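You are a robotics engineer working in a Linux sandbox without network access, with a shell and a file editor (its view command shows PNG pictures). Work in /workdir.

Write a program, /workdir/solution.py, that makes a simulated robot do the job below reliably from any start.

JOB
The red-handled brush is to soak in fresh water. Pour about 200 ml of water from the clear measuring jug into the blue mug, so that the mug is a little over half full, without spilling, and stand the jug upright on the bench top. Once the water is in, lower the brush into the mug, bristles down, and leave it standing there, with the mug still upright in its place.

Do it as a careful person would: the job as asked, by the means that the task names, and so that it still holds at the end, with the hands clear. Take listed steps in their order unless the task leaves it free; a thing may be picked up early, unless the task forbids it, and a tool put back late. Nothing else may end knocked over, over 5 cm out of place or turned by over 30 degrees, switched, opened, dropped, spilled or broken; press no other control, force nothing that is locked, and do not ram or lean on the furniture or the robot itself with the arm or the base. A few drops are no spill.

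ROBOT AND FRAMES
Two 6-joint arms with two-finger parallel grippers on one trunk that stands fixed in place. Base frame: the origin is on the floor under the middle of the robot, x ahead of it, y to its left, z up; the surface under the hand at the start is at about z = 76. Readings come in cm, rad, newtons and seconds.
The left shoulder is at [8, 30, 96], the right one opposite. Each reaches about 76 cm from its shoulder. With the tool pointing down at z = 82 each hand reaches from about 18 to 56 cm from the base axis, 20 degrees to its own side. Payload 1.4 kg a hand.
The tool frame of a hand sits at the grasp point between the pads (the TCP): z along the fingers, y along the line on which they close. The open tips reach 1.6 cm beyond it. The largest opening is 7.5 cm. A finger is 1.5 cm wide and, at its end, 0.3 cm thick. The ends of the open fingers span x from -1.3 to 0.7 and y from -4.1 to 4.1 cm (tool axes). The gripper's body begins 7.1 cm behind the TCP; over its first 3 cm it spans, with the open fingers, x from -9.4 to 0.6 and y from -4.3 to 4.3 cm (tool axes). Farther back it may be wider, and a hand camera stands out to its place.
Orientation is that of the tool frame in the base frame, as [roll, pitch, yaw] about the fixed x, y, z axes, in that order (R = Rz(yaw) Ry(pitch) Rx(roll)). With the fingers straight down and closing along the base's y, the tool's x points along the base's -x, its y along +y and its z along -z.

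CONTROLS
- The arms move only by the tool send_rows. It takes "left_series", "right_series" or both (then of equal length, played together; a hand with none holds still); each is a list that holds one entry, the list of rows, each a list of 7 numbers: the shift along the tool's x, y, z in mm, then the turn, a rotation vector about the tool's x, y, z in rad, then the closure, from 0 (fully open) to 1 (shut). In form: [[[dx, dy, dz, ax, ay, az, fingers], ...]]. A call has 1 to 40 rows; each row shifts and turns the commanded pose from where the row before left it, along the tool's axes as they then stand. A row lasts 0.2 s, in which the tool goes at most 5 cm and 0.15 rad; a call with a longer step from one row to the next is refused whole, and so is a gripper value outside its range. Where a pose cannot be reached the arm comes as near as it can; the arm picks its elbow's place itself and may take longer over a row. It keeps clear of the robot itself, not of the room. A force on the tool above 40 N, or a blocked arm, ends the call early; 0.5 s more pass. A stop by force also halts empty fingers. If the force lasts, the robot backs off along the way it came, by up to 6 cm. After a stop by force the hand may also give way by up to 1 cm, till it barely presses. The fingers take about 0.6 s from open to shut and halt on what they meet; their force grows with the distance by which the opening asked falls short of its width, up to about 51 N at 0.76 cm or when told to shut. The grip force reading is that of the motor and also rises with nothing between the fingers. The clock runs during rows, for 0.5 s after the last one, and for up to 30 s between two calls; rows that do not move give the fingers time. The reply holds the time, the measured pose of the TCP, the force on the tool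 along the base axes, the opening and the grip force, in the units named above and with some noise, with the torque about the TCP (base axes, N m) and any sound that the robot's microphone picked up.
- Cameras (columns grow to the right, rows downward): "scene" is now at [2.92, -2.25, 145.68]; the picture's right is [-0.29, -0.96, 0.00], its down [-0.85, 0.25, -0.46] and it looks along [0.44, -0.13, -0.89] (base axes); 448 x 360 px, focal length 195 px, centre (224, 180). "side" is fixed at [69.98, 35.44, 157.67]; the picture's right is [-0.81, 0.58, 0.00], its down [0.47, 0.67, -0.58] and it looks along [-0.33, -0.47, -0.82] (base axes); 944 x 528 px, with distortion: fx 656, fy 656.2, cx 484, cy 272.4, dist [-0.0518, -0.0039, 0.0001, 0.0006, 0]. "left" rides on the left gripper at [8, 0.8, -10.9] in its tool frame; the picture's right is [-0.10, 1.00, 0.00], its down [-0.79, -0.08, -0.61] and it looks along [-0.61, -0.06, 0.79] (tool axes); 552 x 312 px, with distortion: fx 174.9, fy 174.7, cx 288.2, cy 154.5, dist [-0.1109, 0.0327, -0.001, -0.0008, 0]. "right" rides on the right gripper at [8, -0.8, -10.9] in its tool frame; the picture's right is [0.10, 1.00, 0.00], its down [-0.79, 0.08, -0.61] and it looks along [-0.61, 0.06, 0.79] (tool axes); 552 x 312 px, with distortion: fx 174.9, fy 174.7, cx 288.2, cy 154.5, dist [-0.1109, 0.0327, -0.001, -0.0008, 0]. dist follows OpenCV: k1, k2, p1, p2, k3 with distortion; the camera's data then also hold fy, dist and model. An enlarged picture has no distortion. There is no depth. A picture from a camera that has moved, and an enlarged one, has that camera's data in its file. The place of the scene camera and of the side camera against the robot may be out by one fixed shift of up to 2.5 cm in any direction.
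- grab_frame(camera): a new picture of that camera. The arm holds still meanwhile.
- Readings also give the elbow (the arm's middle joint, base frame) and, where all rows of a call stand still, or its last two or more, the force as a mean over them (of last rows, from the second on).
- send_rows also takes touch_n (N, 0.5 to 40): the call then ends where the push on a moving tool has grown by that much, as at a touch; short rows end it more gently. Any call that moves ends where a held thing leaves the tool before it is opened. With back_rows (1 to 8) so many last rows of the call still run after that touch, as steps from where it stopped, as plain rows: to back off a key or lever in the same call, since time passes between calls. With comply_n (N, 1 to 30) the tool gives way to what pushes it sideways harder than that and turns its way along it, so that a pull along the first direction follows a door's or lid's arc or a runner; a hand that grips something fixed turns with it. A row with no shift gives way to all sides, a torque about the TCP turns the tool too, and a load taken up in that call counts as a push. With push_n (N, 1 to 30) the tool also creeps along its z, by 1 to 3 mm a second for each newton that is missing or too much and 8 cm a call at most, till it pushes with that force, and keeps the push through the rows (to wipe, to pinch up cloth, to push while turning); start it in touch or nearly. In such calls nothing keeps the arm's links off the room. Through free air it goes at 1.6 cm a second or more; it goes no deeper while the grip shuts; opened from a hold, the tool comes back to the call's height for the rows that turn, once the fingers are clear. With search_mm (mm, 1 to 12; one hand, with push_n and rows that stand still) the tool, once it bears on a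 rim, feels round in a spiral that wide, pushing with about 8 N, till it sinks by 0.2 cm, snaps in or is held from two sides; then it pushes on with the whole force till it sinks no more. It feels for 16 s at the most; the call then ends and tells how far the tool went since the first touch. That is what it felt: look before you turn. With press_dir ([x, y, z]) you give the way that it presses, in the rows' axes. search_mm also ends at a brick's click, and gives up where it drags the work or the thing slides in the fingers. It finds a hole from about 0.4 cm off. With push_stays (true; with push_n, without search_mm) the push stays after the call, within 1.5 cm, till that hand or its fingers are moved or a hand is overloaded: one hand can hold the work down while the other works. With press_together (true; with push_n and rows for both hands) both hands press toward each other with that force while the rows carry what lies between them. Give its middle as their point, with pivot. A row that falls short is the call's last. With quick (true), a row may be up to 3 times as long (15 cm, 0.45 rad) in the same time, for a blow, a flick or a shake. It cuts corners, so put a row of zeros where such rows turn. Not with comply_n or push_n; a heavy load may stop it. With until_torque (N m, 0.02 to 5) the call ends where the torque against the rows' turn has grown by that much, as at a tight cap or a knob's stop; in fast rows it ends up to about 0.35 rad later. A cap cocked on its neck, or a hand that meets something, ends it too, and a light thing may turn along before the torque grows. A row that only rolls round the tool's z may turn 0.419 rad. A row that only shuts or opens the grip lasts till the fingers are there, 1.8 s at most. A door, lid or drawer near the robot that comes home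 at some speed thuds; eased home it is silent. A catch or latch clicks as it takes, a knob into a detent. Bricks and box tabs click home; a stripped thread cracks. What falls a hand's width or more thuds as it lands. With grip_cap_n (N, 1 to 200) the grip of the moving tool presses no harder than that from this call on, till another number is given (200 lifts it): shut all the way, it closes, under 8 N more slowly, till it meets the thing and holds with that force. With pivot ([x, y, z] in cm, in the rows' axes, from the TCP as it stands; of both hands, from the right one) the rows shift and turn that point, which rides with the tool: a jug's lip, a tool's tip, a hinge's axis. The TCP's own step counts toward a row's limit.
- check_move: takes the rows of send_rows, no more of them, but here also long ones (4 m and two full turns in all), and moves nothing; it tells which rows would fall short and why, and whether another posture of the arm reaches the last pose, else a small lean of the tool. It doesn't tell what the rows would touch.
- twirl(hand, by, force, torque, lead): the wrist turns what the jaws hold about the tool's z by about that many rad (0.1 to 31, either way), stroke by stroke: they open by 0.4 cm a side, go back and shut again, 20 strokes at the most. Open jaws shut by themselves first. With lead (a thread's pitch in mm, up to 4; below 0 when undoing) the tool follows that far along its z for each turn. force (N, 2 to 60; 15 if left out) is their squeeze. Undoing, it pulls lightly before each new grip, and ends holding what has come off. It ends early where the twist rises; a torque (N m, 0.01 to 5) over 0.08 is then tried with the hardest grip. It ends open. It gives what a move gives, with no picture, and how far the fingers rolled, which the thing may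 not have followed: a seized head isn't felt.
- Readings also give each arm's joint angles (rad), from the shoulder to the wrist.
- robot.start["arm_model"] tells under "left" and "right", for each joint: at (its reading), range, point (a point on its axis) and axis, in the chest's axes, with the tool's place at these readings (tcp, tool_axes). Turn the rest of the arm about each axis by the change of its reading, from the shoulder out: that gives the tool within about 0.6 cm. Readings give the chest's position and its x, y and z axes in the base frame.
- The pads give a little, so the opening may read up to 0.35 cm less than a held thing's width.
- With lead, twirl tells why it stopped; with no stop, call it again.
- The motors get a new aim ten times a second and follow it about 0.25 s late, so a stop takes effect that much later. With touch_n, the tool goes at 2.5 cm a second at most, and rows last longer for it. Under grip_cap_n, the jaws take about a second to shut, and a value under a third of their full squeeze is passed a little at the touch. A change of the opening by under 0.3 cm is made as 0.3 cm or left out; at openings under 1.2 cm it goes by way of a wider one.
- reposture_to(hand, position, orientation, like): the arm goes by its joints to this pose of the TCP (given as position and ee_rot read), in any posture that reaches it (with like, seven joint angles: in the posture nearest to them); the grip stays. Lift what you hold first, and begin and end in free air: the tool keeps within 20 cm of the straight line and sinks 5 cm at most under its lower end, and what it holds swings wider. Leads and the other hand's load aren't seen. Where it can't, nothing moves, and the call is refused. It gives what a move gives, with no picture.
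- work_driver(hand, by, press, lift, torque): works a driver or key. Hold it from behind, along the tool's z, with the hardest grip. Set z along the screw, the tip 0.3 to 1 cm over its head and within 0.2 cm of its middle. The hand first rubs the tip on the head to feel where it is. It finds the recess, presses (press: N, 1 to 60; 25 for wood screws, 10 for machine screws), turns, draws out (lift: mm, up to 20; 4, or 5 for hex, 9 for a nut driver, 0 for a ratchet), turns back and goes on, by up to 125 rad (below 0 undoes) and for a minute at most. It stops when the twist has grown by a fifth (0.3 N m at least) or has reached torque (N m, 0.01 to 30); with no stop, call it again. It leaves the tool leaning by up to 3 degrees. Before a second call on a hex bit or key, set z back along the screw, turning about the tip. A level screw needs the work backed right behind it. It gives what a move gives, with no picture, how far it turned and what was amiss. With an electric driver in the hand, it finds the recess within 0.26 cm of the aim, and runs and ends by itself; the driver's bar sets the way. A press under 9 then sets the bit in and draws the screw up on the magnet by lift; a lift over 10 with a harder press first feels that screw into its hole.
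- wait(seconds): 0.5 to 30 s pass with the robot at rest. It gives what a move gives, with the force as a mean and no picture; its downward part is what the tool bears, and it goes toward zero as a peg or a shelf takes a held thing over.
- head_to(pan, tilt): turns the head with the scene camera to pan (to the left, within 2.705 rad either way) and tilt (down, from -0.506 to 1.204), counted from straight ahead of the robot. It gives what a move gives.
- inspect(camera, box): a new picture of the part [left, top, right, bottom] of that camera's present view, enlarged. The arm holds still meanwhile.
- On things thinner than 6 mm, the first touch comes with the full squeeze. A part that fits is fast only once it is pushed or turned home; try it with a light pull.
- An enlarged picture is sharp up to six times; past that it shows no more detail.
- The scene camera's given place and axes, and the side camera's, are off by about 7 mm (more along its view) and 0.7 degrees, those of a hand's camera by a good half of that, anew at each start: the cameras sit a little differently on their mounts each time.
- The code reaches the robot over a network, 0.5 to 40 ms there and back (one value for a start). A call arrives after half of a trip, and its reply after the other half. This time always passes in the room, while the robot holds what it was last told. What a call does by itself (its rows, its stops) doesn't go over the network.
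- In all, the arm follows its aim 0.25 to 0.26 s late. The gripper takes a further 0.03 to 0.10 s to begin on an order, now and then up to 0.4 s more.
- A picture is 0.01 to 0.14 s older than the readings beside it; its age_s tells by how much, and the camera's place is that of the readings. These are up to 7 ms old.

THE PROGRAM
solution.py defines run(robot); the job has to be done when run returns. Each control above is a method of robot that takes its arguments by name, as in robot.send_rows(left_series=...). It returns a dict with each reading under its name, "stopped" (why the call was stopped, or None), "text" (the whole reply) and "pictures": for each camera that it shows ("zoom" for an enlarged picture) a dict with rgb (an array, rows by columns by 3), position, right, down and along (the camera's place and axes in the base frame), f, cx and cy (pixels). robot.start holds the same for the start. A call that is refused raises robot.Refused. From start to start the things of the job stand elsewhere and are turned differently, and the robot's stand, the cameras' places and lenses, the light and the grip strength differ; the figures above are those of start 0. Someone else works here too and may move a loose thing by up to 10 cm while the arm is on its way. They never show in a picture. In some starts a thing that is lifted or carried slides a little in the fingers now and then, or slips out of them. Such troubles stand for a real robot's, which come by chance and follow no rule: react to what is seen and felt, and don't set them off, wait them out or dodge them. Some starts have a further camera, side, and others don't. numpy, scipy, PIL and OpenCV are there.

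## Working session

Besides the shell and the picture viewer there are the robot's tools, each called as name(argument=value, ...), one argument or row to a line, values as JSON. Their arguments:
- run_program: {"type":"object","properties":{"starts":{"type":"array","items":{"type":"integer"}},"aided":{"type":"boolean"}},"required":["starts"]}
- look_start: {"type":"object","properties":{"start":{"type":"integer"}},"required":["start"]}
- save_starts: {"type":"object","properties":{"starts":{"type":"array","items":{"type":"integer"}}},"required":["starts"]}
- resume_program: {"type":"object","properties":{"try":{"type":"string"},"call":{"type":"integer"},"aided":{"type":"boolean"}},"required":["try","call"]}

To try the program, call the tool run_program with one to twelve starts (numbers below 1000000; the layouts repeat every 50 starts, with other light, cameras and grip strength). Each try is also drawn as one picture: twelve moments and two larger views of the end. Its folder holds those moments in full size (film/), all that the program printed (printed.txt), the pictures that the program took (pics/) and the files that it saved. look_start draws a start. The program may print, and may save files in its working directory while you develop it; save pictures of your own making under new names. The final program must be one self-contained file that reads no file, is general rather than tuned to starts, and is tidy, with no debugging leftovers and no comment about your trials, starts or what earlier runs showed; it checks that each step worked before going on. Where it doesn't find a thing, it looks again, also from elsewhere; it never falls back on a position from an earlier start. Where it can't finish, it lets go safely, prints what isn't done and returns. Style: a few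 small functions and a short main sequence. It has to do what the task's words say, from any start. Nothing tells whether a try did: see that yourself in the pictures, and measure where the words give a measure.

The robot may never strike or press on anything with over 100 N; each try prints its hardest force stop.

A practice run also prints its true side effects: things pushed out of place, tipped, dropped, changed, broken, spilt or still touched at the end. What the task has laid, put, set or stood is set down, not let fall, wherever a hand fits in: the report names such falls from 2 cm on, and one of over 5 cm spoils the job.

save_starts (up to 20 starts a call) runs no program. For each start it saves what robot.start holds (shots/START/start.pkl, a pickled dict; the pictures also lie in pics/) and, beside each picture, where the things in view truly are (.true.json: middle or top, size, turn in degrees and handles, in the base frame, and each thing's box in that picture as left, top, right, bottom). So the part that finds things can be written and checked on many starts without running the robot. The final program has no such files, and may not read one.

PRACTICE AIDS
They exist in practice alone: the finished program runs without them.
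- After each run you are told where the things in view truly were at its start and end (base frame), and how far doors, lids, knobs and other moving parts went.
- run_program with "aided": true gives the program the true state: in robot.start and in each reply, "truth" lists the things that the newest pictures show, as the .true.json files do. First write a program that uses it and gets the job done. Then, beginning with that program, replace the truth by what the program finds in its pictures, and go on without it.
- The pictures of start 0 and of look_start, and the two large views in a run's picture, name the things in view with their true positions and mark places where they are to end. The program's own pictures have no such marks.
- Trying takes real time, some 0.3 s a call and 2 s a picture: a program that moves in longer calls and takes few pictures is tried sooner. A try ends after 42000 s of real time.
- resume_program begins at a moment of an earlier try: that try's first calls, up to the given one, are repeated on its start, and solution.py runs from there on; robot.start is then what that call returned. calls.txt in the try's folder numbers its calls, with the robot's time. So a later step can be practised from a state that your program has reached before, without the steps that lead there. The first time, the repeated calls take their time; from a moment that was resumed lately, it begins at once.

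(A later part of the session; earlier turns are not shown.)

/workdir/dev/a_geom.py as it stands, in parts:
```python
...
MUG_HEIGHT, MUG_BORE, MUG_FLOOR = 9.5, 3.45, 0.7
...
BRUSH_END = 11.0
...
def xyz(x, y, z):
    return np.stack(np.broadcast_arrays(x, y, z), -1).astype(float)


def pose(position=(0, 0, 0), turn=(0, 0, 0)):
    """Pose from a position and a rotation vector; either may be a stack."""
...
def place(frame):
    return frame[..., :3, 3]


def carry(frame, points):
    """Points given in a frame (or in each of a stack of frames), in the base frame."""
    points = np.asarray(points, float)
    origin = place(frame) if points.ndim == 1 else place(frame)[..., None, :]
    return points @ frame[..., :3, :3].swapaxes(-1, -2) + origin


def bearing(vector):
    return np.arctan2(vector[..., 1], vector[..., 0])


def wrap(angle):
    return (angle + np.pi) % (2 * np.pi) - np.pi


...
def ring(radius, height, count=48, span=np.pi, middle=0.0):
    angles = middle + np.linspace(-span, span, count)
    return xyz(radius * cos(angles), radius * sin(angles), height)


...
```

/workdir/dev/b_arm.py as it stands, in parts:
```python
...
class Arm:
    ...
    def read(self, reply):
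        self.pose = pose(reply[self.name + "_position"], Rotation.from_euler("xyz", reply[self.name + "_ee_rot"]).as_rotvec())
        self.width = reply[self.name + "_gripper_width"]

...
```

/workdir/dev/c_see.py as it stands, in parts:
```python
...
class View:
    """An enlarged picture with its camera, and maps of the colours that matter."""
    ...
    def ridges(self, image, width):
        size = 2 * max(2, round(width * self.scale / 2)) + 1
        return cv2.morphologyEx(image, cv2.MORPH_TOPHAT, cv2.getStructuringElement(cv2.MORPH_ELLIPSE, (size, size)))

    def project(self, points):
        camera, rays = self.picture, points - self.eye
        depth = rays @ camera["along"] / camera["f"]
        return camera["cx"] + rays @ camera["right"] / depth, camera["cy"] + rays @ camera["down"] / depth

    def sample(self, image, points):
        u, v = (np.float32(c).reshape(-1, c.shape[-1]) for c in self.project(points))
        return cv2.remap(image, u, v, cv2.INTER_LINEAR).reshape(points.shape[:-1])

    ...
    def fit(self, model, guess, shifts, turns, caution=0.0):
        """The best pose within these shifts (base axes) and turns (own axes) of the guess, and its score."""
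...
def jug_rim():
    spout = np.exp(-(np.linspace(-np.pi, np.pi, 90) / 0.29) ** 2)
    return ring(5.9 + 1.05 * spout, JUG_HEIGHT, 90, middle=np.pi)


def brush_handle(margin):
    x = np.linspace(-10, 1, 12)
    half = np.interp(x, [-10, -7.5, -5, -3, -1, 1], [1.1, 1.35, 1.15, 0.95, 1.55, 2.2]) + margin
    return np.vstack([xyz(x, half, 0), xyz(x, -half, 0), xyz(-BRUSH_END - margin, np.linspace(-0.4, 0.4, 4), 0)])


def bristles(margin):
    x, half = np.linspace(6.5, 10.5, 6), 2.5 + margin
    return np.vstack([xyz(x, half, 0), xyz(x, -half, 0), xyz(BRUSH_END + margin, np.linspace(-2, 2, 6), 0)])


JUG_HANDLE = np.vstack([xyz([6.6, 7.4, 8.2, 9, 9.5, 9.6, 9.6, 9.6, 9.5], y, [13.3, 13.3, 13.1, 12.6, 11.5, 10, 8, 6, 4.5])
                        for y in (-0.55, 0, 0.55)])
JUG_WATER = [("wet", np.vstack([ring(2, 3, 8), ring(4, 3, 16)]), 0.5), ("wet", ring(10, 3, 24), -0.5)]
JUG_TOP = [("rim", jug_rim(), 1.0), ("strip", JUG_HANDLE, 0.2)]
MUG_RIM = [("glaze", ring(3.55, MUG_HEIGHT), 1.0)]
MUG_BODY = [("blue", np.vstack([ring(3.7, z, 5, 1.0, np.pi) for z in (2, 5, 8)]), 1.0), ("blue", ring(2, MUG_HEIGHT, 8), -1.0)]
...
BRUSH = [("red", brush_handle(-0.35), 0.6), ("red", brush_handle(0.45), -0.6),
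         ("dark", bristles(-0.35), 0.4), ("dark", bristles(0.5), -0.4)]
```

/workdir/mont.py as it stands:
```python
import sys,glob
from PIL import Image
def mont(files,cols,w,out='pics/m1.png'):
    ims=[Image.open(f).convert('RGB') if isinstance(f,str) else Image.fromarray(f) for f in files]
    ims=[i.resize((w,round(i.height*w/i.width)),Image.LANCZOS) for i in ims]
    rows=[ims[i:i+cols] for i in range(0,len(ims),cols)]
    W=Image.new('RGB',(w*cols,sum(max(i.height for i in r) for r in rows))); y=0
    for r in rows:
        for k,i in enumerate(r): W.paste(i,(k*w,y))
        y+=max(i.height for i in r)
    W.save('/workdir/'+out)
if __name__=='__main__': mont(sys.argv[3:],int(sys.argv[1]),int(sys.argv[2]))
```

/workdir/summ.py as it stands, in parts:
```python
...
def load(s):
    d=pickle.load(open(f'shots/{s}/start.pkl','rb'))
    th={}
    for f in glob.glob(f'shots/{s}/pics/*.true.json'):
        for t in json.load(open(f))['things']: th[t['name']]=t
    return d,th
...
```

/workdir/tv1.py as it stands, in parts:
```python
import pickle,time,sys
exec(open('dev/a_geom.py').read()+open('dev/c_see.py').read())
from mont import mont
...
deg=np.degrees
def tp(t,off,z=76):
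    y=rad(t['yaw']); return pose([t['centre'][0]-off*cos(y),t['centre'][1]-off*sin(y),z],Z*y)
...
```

View /workdir/pics/m1.png

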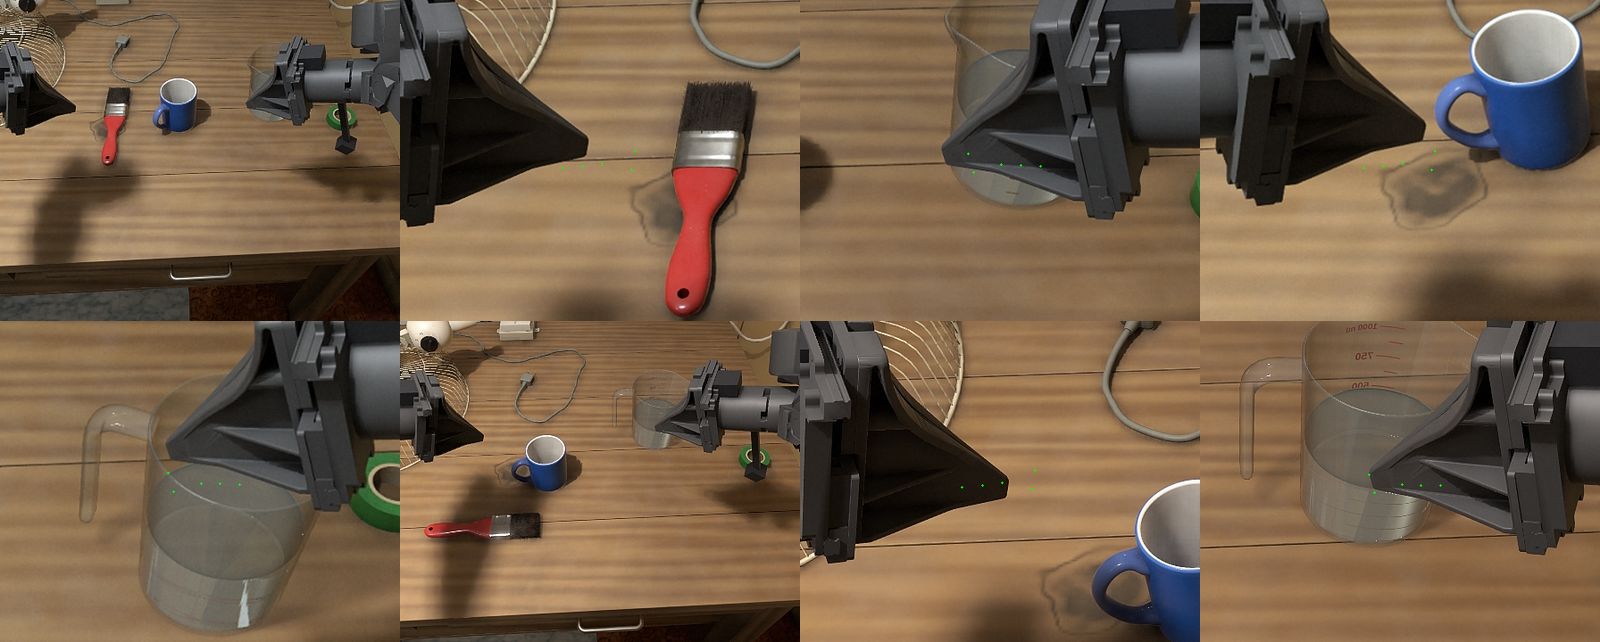

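```bash
cd /workdir; cat > tv2.py <<'E'
from tv1 import *
from scipy.optimize import least_squares
TIP=np.array([0,0,1.6])
def tipfind(v,before,P):
    changed=abs(np.log(v.rgb/before.rgb)).max(2)>.12
    light=v.rgb.max(2)/np.median(v.rgb.max(2))
    m=changed&(v.grey>.6)&(v.grey<1.5)&(light<.8)
    m=cv2.morphologyEx(m.astype(np.uint8),cv2.MORPH_CLOSE,np.ones((3,3)))
    m=cv2.morphologyEx(m,cv2.MORPH_OPEN,np.ones((3,3)))
    n,lab=cv2.connectedComponents(m)
    tip,root=np.array(v.project(carry(P,[TIP,[-2,0,-5]]))).T
    ax=np.array(v.project(carry(P,[TIP,[0,0,0]]))).T; ax=ax[0]-ax[1]; ax/=norm(ax)
    pts=np.argwhere(m)[:,::-1]; l=lab[m>0]; near=norm(pts-root,axis=1)<30
    pts=pts[l==np.bincount(l[near]).argmax()]; pts=pts[norm(pts-tip,axis=1)<45]
    a=pts@ax; e=pts[a>a.max()-2.5].mean(0); return e+ax*(a.max()-e@ax),m
JT=JUG_TOP
if __name__=='__main__':
  ims=[]
  for s in (13,17,18,24,27,30,35,43):
    d=pickle.load(open(f'runs/012_start{s}/data.pkl','rb')); T=d['truth']; C=np.array([55,-5,80.])
    J,M,B=tp(T['measuring jug'],1.55),tp(T['mug'],1.9),tp(T['dusting brush'],0,76.8)
    a,b=View(d['mid'],0,C),View(d['tips'],0,C); obs=[];im=b.picture['rgb'].copy()
    for n in('left','right'):
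        e,m=tipfind(b,a,d[n]); obs.append(e); im[m>0,1]=140; cv2.circle(im,tuple(int(round(c)) for c in e),2,(255,0,0),-1)
    ims.append(im)
    tips=np.array([carry(d[n],TIP) for n in('left','right')])
    f=lambda o:np.r_[(np.array(b.project(tips-o)).T-obs).ravel()/b.scale/.3,o/2.5]
    o=least_squares(f,np.zeros(3)).x
    v=View(d['mid'],o,C)
    j,sj=v.fit(JUG_WATER,pose([55,-8,76]),[26,36,0],[0,0,0])
    m,sm=v.fit(MUG_BODY+MUG_RIM,pose([55,-8,76]),[26,36,0],[0,0,0])
    br,sb=v.fit(BRUSH,pose([55,0,76.85]),[26,36,0],[0,0,np.pi])
    e=lambda a,b:'%s %4.0f'%(place(a)-place(b),deg(wrap(bearing(a[:3,0])-bearing(b[:3,0]))))
    print(s,'off',o,'res',f(o)[:4]*.3,'coarse J',e(j,J)[:-4],'%.2f'%sj)
    v=View(d['measuring jug'],o,place(J)); j,sj=v.fit(JUG_WATER+JUG_TOP,j,[3,3,0],[0,0,np.pi])
    v2=View(d['mug'],o,place(M)); m,sm=v2.fit(MUG_RIM,m,[3,3,0],[0,0,0])
    v3=View(d['dusting brush'],o,place(B)); br,sb=v3.fit(BRUSH,br,[3,3,0],[0,0,.3])
    print('  J',e(j,J),'%.2f'%sj,'M',e(m,M)[:-4],'%.2f'%sm,'B',e(br,B),'%.2f'%sb)
  mont(ims,4,400)
E
python3 tv2.py
```

```text
Traceback (most recent call last):
  File "/workdir/tv2.py", line 24, in <module>
    e,m=tipfind(b,a,d[n]); obs.append(e); im[m>0,1]=140; cv2.circle(im,tuple(int(round(c)) for c in e),2,(255,0,0),-1)
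        ~~~~~~~^^^^^^^^^^
  File "/workdir/tv2.py", line 15, in tipfind
    a=pts@ax; e=pts[a>a.max()-2.5].mean(0); return e+ax*(a.max()-e@ax),m
                      ~~~~~^^
ValueError: zero-size array to reduction operation maximum which has no identity
```

View /workdir/pics/m1.png

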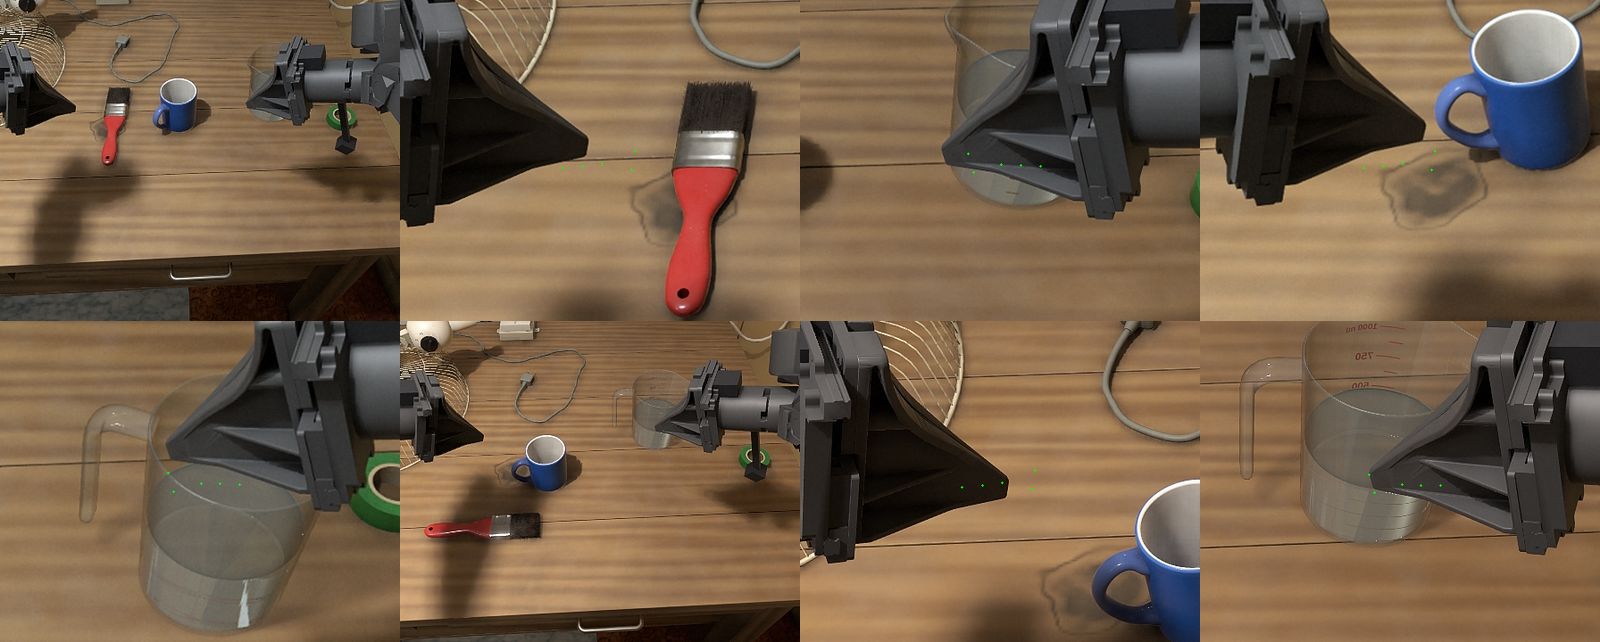

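```bash
cd /workdir; python3 - <<'E'
from tv1 import *
ims=[]
for s in (13,17,18,24,27,30,35,43):
    d=pickle.load(open(f'runs/012_start{s}/data.pkl','rb')); C=np.array([55,-5,80.])
    a,b=View(d['mid'],0,C),View(d['tips'],0,C)
    light=b.rgb.max(2)/np.median(b.rgb.max(2))
    print(s,np.median(a.rgb,(0,1)),np.median(b.rgb,(0,1)),[(b.sample(b.grey,carry(d[n],[[-2,0,-4.]]))[0].round(2),b.sample(light,carry(d[n],[[-2,0,-4.]]))[0].round(2)) for n in('left','right')])
    if s in(13,17,35): ims+=[d['tips']['rgb'],np.dstack([np.clip(b.grey*170,0,255).astype(np.uint8)]*3),np.clip(128+np.log(b.rgb/a.rgb)*150,0,255).astype(np.uint8)]
mont(ims,3,400)
E
```

```text
13 [142.14 107.68  73.  ] [133.69 102.22  70.38] [(np.float32(-0.07), np.float32(0.13)), (np.float32(0.8), np.float32(0.56))]
17 [133.33 108.11  79.93] [120.43  98.21  74.57] [(np.float32(0.17), np.float32(0.24)), (np.float32(1.09), np.float32(0.75))]
18 [138.03 111.7   81.18] [121.24 100.29  76.66] [(np.float32(-0.13), np.float32(0.12)), (np.float32(0.88), np.float32(0.22))]
24 [174.1  134.87  94.54] [166.61 128.25  90.79] [(np.float32(0.01), np.float32(0.2)), (np.float32(0.84), np.float32(0.53))]
27 [120.02  98.83  76.12] [110.89  92.29  72.67] [(np.float32(0.2), np.float32(0.11)), (np.float32(1.19), np.float32(0.53))]
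30 [143.96 109.7   78.42] [134.46 103.59  75.67] [(np.float32(-0.1), np.float32(0.19)), (np.float32(0.77), np.float32(0.28))]
35 [144.21 110.79  78.69] [135.94 104.69  75.89] [(np.float32(0.02), np.float32(0.14)), (np.float32(0.78), np.float32(0.34))]
43 [142.98 110.3   77.36] [130.17 100.9   72.81] [(np.float32(-0.15), np.float32(0.18)), (np.float32(0.69), np.float32(0.27))]
```

View /workdir/pics/m1.png

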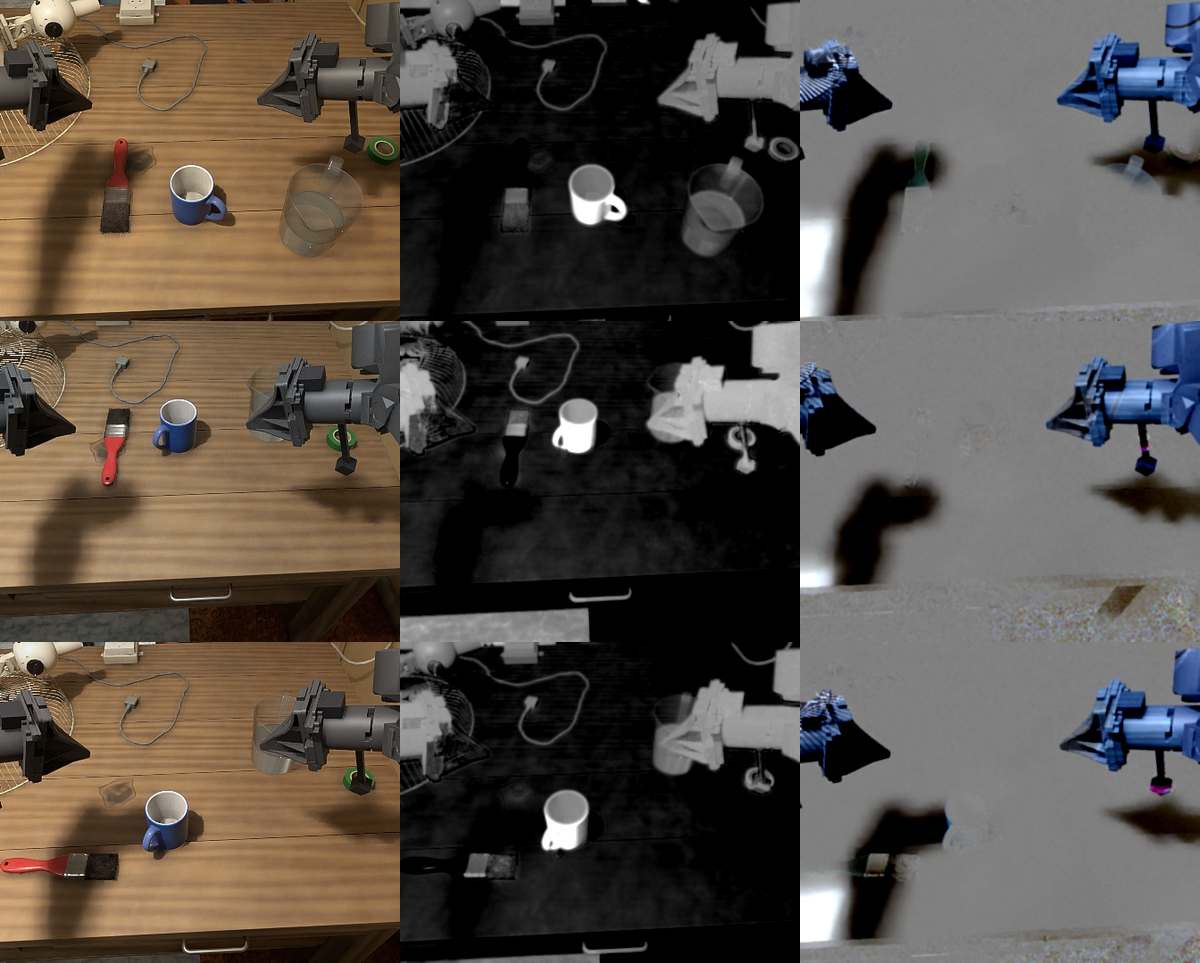

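```bash
cd /workdir; python3 - <<'E'
s=open('tv2.py').read()
s=s.replace("changed=abs(np.log(v.rgb/before.rgb)).max(2)>.12","changed=v.rgb[...,0]<.72*before.rgb[...,0]").replace("m=changed&(v.grey>.6)&(v.grey<1.5)&(light<.8)","m=changed")
open('tv2.py','w').write(s)
E
python3 tv2.py
```

```text
13 off [-0.62  0.12 -1.55] res [ 0.03  0.37 -0.03 -0.36] coarse J [ 1.85 -0.51  0.  ]  0.46
  J [0.03 0.54 0.  ]   -1 0.92 M [-0.04  0.23 -0.  ]  0.58 B [0.54 0.09 0.05]    0 0.74
17 off [ 0.79 -1.75 -2.11] res [ 0.06  0.22 -0.05 -0.21] coarse J [ 0.32 -0.11 -0.  ]  0.46
  J [-0.55  0.6  -0.  ]    7 0.96 M [-0.18  0.18  0.  ]  0.57 B [-0.33  0.1   0.05]   -0 0.96
18 off [-0.69 -0.24 -1.87] res [ 0.02 -0.08 -0.02  0.1 ] coarse J [ 1.19 -0.14 -0.  ]  0.43
  J [0.47 0.09 0.  ]   -3 1.03 M [ 0.51  0.69 -0.  ]  0.41 B [ 0.25 -0.34  0.05]   -0 0.78
24 off [ 2.14 -0.64 -3.31] res [ 0.1   0.2  -0.1  -0.19] coarse J [ 0.81  0.19 -0.  ]  0.49
  J [ 0.02  0.6  -0.  ]   -2 1.03 M [ 0.04  0.31 -0.  ]  0.52 B [0.88 0.18 0.05]    1 0.72
27 off [ 0.67  0.02 -1.53] res [ 0.04  0.03 -0.04 -0.02] coarse J [ 1.95 -0.05  0.  ]  0.42
  J [0.31 0.67 0.  ]    0 0.82 M [0.35 0.41 0.  ]  0.74 B [ 0.61 -0.18  0.05]   -1 0.89
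30 off [ 1.86 -0.59 -2.25] res [ 0.06 -0.33 -0.06  0.33] coarse J [0.13 0.52 0.  ]  0.47
  J [-0.54  0.44  0.  ]   -6 0.91 M [-0.14  0.06  0.  ]  0.79 B [0.13 0.13 0.05]   -0 0.68
35 off [ 1.17  0.36 -2.06] res [ 0.05 -0.07 -0.06  0.07] coarse J [-1.04  0.52  0.  ]  0.47
  J [-0.83  0.5   0.  ]   -1 0.82 M [-0.6  -0.09  0.  ]  0.76 B [-0.56 -0.39  0.05]   -0 0.68
43 off [ 2.45 -0.62 -2.99] res [ 0.09  0.02 -0.09 -0.02] coarse J [ 2.3 -0.  -0. ]  0.48
  J [-0.58  0.45 -0.  ]    1 0.87 M [-0.65  0.14 -0.  ]  0.65 B [0.17 0.53 0.05]   -1 0.69
```

```bash
cd /workdir; cat > tv3.py <<'E'
from tv2 import *
import glob
def load_all():
    out=[]
    for f in sorted(glob.glob('runs/007_start*/data.pkl')+glob.glob('runs/012_start*/data.pkl')):
        d=pickle.load(open(f,'rb')); T=d['truth']; d['s']=int(f.split('start')[1].split('/')[0])
        d['J'],d['M'],d['B']=tp(T['measuring jug'],1.55),tp(T['mug'],1.9),tp(T['dusting brush'],0,76.8)
        o=np.array([1.0,-.4,-2.2])
        if 'tips' in d:
            C=np.array([55,-5,80.]); a,b=View(d['mid'],0,C),View(d['tips'],0,C); obs=[tipfind(b,a,d[n])[0] for n in('left','right')]
            tips=np.array([carry(d[n],TIP) for n in('left','right')])
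            o=least_squares(lambda o:np.r_[(np.array(b.project(tips-o)).T-obs).ravel()/b.scale/.3,o/2.5],np.zeros(3)).x
        d['o']=o; out.append(d)
    return out
if __name__=='__main__':
  D=load_all(); A=[];H=[];Mg=[];Br=[];Top=[]
  for d in D:
    v=View(d['measuring jug'],d['o'],place(d['J'])); j,sj=v.fit([JUG_TOP[0]],d['J'],[3,3,0],[0,0,0])
    jz,_=v.fit([JUG_TOP[0]],j,[3,3,3],[0,0,0])
    a,r=np.meshgrid(np.linspace(0,2*np.pi,360),np.linspace(5,7.5,101))
    A.append(v.sample(v.ridges(v.grey,.6),carry(j,xyz(r*cos(a),r*sin(a),14.5).reshape(-1,3)).reshape(101,360,3)))
    x,z=np.meshgrid(np.linspace(4,12,161),np.linspace(16,0,321)); 
    side=abs(j[:3,1]@(v.eye-place(j))/norm(v.eye-place(j)))
    if side>.45: H.append(v.sample(v.maps['strip'],carry(j,xyz(x,0,z).reshape(-1,3)).reshape(321,161,3)))
    v2=View(d['mug'],d['o'],place(d['M'])); m,sm=v2.fit([('glaze',ring(3.65,9.5),1)],d['M'],[3,3,0],[0,0,0]); m=pose(place(m))
    r=np.linspace(3,4.3,27); Mg.append([[v2.sample(im,carry(m,xyz(r*cos(t),r*sin(t),9.5))) for t in rad([0,90,180,270])] for im in (v2.rgb[...,0].copy(),v2.grey)])
    v3=View(d['dusting brush'],d['o'],place(d['B'])); b,_=v3.fit(BRUSH,d['B'],[3,3,0],[0,0,.1])
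    x,y=np.meshgrid(np.linspace(-13,13,521),np.linspace(-4,4,161)); Br.append(np.dstack([v3.sample(v3.rgb[...,c].copy(),carry(b,xyz(x,y,0).reshape(-1,3)).reshape(161,521,3)) for c in range(3)]))
    print(d['s'],'%.2f'%sj,'dz %.1f'%(place(jz)[2]-76),end='; ')
  A=np.mean(A,0); r=np.linspace(5,7.5,101); print(); print([ (t,round(r[A[:,t].argmax()],2)) for t in list(range(0,140,20))+list(range(140,222,5))+list(range(240,360,20))])
  Mg=np.mean(Mg,0); print(np.linspace(3,4.3,27)); print(Mg[0].round(0)); print(Mg[1][[1,3]].mean(0).round(1))
  g=lambda a:np.dstack([np.clip(a,0,255).astype(np.uint8)]*3)
  Hm=g(np.mean(H,0)*255); Hm[::20,:,0]=120; Hm[:,::20,0]=120
  Bm=np.mean(Br,0).astype(np.uint8); Bm[::20,:,2]=200; Bm[:,::20,2]=200
  from PIL import Image
  W=Image.new('RGB',(1400,660)); W.paste(Image.fromarray(g(A*1000)).resize((720,202)),(0,0)); W.paste(Image.fromarray(Bm).resize((1042,322)),(0,220)); W.paste(Image.fromarray(Hm).resize((322,642)),(1060,0)); W.save('pics/m1.png')
E
python3 tv3.py
```

```text
0 0.36 dz -1.8; 1 0.58 dz -0.4; 10 0.31 dz -2.0; 11 0.31 dz -1.5; 2 0.30 dz -2.3; 3 0.55 dz 0.2; 4 0.31 dz -1.9; 5 0.37 dz -1.6; 6 0.58 dz -0.8; 7 0.51 dz -0.7; 8 0.37 dz -1.1; 9 0.38 dz -1.8; 13 0.29 dz -1.5; 17 0.34 dz -1.3; 18 0.40 dz 0.7; 24 0.34 dz -1.6; 27 0.27 dz -2.1; 30 0.23 dz -2.0; 35 0.22 dz -2.3; 43 0.22 dz -1.8; 
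[(0, np.float64(5.85)), (20, np.float64(5.85)), (40, np.float64(5.88)), (60, np.float64(5.85)), (80, np.float64(5.88)), (100, np.float64(5.85)), (120, np.float64(5.82)), (140, np.float64(5.85)), (145, np.float64(5.88)), (150, np.float64(5.9)), (155, np.float64(5.95)), (160, np.float64(6.15)), (165, np.float64(6.38)), (170, np.float64(6.68)), (175, np.float64(6.72)), (180, np.float64(6.72)), (185, np.float64(6.75)), (190, np.float64(6.52)), (195, np.float64(6.3)), (200, np.float64(6.05)), (205, np.float64(5.9)), (210, np.float64(5.82)), (215, np.float64(5.8)), (220, np.float64(5.78)), (240, np.float64(5.85)), (260, np.float64(5.82)), (280, np.float64(5.88)), (300, np.float64(5.88)), (320, np.float64(5.88)), (340, np.float64(5.85))]
[3.   3.05 3.1  3.15 3.2  3.25 3.3  3.35 3.4  3.45 3.5  3.55 3.6  3.65 3.7  3.75 3.8  3.85 3.9  3.95 4.   4.05 4.1  4.15 4.2  4.25 4.3 ]
[[156. 157. 158. 159. 155. 153. 156. 161. 169. 177. 185. 191. 194. 192. 181. 162. 148. 135. 128. 124. 122. 113. 113. 113. 113. 112. 111.]
 [126. 127. 128. 129. 131. 132. 134. 137. 140. 149. 167. 193. 216. 221. 202. 169. 136. 118. 121. 134. 145. 151. 153. 152. 152. 151. 151.]
 [147. 148. 150. 150. 151. 151. 151. 151. 150. 152. 161. 178. 192. 192. 169. 137. 109.  91.  79.  68.  57.  49.  44.  42.  41.  40.  39.]
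 [196. 198. 199. 199. 198. 200. 203. 207. 211. 215. 220. 228. 238. 243. 234. 204. 158. 117. 105. 118. 136. 146. 148. 148. 150. 152. 153.]]
[0.7 0.7 0.7 0.7 0.7 0.7 0.7 0.7 0.7 0.7 0.7 0.8 0.9 1.  1.1 1.3 1.5 1.6 1.4 0.9 0.5 0.3 0.2 0.2 0.2 0.2 0.2]
```

View /workdir/pics/m1.png

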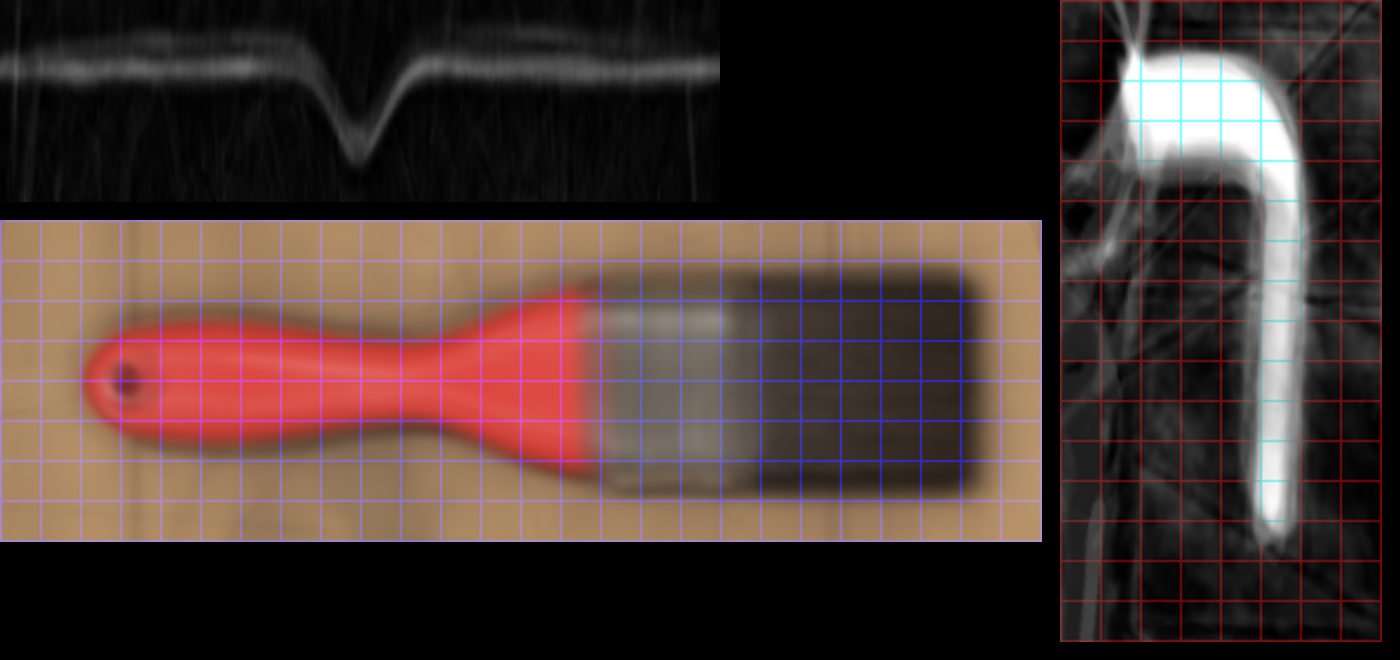

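```bash
cd /workdir; python3 - <<'E'
s=open('dev/c_see.py').read()
s=s.replace("/ 0.29) ** 2)","/ 0.26) ** 2)").replace("ring(5.9 + 1.05 * spout","ring(5.77 + 1.15 * spout")
s=s.replace("[1.1, 1.35, 1.15, 0.95, 1.55, 2.2]","[1.15, 1.5, 1.25, 1.05, 1.5, 2.2]").replace("2.5 + margin","2.7 + margin").replace("xyz(BRUSH_END + margin, np.linspace(-2","xyz(BRUSH_END + 0.3 + margin, np.linspace(-2")
s=s.replace("[6.6, 7.4, 8.2, 9, 9.5, 9.6, 9.6, 9.6, 9.5], y, [13.3, 13.3, 13.1, 12.6, 11.5, 10, 8, 6, 4.5]","[6.5, 7.4, 8.3, 9.1, 9.5, 9.5, 9.45, 9.35, 9.25], y, [13.4, 13.5, 13.3, 12.7, 11.5, 10, 8, 6, 4]")
s=s.replace("ring(3.55, MUG_HEIGHT)","ring(3.63, MUG_HEIGHT)")
open('dev/c_see.py','w').write(s)
E
cat > tv4.py <<'E'
from tv3 import *
D=load_all()
def onb(v,P,h):
    p=carry(P,h*Z); return pose((p-v.eye)*((76+h-v.eye[2])/(p[2]-v.eye[2])-1))@P
for d in D:
    J,M,B,o=d['J'],d['M'],d['B'],d['o']; C=np.array([55,-5,80.])
    v=View(d['mid'],o,C)
    j,sc=v.fit(JUG_WATER,pose([55,-8,76]),[26,36,0],[0,0,0])
    v=View(d['measuring jug'],o,place(J)); j,sj=v.fit(JUG_WATER+JUG_TOP,j,[3.5,3,0],[0,0,np.pi]); j,sj=v.fit(JUG_TOP,j,[1.5,1,1.5],[0,0,.3]); dz=place(j)[2]-76; j=onb(v,j,14.5)
    v2=View(d['mug'],o,place(M)); m,sm=v2.fit(MUG_RIM,M,[3,3,2],[0,0,0]); dm=place(m)[2]-76; m=onb(v2,m,9.5)
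    v3=View(d['dusting brush'],o,place(B)); br,sb=v3.fit(BRUSH,B,[3,3,0],[0,0,.3])
    e=lambda a,b:'%s %3.0f'%((place(a)-place(b))[:2],deg(wrap(bearing(a[:3,0])-bearing(b[:3,0]))))
    print(d['s'],'%.2f J'%sc,e(j,J),'%.2f dz%.1f'%(sj,dz),'M',e(m,M)[:-4],'%.2f dz%.1f'%(sm,dm),'B',e(br,B),'%.2f'%sb)
E
python3 tv4.py
```

```text
0 0.47 J [0.57 0.34]   1 0.90 dz-0.6 M [ 0.17 -0.33] 0.69 dz-0.2 B [ 1.05 -0.64]  -0 0.71
1 0.47 J [ 0.83 -0.83]  -1 0.74 dz0.8 M [ 0.99 -0.81] 0.62 dz0.5 B [ 1.7  -0.81]  -0 0.79
10 0.44 J [-0.83 -1.27]  -1 0.77 dz-0.8 M [-0.68 -2.17] 0.77 dz-0.7 B [-0.1  -2.02]  -1 0.87
11 0.46 J [-0.42  1.69]  -0 0.68 dz-0.3 M [-0.64  1.46] 0.79 dz0.2 B [-0.71  1.36]   0 0.68
2 0.46 J [-0.95  0.53]  -2 0.77 dz-1.1 M [-1.47  0.24] 0.86 dz-0.2 B [-0.63 -0.12]   1 0.71
3 0.41 J [ 0.56 -1.84]   1 0.76 dz1.3 M [ 0.42 -1.77] 0.88 dz1.5 B [ 0.78 -1.89]   1 0.74
4 0.45 J [-1.17 -0.01]  -1 0.73 dz-0.7 M [-0.26 -0.37] 0.89 dz0.1 B [0.08 0.23]  -1 0.65
5 0.43 J [0.91 0.35]  -1 0.89 dz-0.3 M [ 0.94 -0.1 ] 0.69 dz0.1 B [ 1.72 -0.1 ]  -0 0.78
6 0.50 J [ 0.43 -0.02]   1 0.90 dz0.4 M [ 0.42 -0.39] 0.83 dz0.9 B [ 1.06 -0.09]   1 0.70
7 0.47 J [ 1.22 -0.54]  -1 0.80 dz0.5 M [ 1.79 -0.84] 0.46 dz0.4 B [ 1.65 -0.32]  -0 0.61
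8 0.48 J [ 0.11 -1.3 ]  -1 0.66 dz0.2 M [ 0.69 -1.55] 0.71 dz0.7 B [ 1.46 -1.8 ]   0 0.74
9 0.46 J [-0.38  1.41]   0 0.92 dz-0.6 M [-0.93  1.12] 0.78 dz-0.3 B [-0.06  0.89]  -0 0.71
13 0.46 J [-0.15  0.65]  -1 0.73 dz-0.3 M [-0.04  0.18] 0.86 dz0.5 B [0.61 0.19]  -0 0.72
17 0.46 J [-0.48  0.45]  -0 0.73 dz-0.0 M [-0.14  0.15] 0.76 dz0.4 B [-0.37  0.1 ]  -0 0.93
18 0.43 J [0.46 0.06]  -3 0.64 dz1.5 M [0.69 0.47] 0.68 dz2.0 B [ 0.32 -0.32]  -1 0.86
24 0.49 J [-0.12  0.77]   1 0.76 dz-0.5 M [0.01 0.26] 0.72 dz0.4 B [0.84 0.29]   1 0.69
27 0.42 J [-0.    0.73]   1 0.76 dz-0.9 M [0.35 0.4 ] 0.78 dz-0.5 B [ 0.62 -0.37]  -1 0.83
30 0.47 J [-0.45  0.66]   1 0.61 dz-0.7 M [-0.12  0.09] 0.86 dz-0.2 B [0.16 0.22]  -1 0.69
35 0.47 J [-1.24  0.55]  -1 0.62 dz-1.1 M [-0.58 -0.07] 0.81 dz-0.6 B [-0.45 -0.28]   0 0.70
43 0.48 J [-0.72  0.66]   0 0.59 dz-0.5 M [-0.63  0.13] 0.73 dz-0.2 B [0.26 0.55]  -1 0.67
```

```bash
cd /workdir; cat > tv5.py <<'E'
from tv3 import *
import tv3
def onb(v,P,h):
    p=carry(P,h*Z); return pose((p-v.eye)*((76+h-v.eye[2])/(p[2]-v.eye[2])-1))@P
for tz in (1.6,1.4,1.2):
  tv3.TIP[2]=tz; E=[]
  for d in load_all():
    if 'tips' not in d: continue
    J,M,B,o=d['J'],d['M'],d['B'],d['o']
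    v=View(d['measuring jug'],o,place(J)); j,sj=v.fit(JUG_TOP,J,[3,2,2.5],[0,0,.2]); dz=place(j)[2]-76; j=onb(v,j,14.5)
    v2=View(d['mug'],o,place(M)); m,sm=v2.fit(MUG_RIM,M,[3,3,2.5],[0,0,0]); dm=place(m)[2]-76; m=onb(v2,m,9.5)
    v3=View(d['dusting brush'],o,place(B)); br,sb=v3.fit(BRUSH,B,[3,3,0],[0,0,.3])
    E.append(np.r_[o,(place(j)-place(J))[:2],dz,(place(m)-place(M))[:2],dm,(place(br)-place(B))[:2]])
  print(tz,np.mean(E,0),'\n   ',np.std(E,0))
E
python3 tv5.py
```

```text
1.6 [ 0.97 -0.42 -2.21 -0.34  0.57 -0.25 -0.05  0.2   0.3   0.25  0.05] 
    [1.11 0.61 0.6  0.47 0.22 0.89 0.41 0.17 0.91 0.43 0.31]
1.4 [ 0.39 -0.43 -1.6  -0.36  0.32  0.37 -0.12  0.2   0.83  0.06  0.18] 
    [1.12 0.62 0.6  0.43 0.21 0.87 0.43 0.19 0.74 0.45 0.3 ]
1.2 [-0.19 -0.44 -0.99 -0.38  0.07  0.89 -0.2   0.19  1.37 -0.13  0.33] 
    [1.13 0.63 0.6  0.43 0.21 0.69 0.48 0.22 0.56 0.48 0.26]
```

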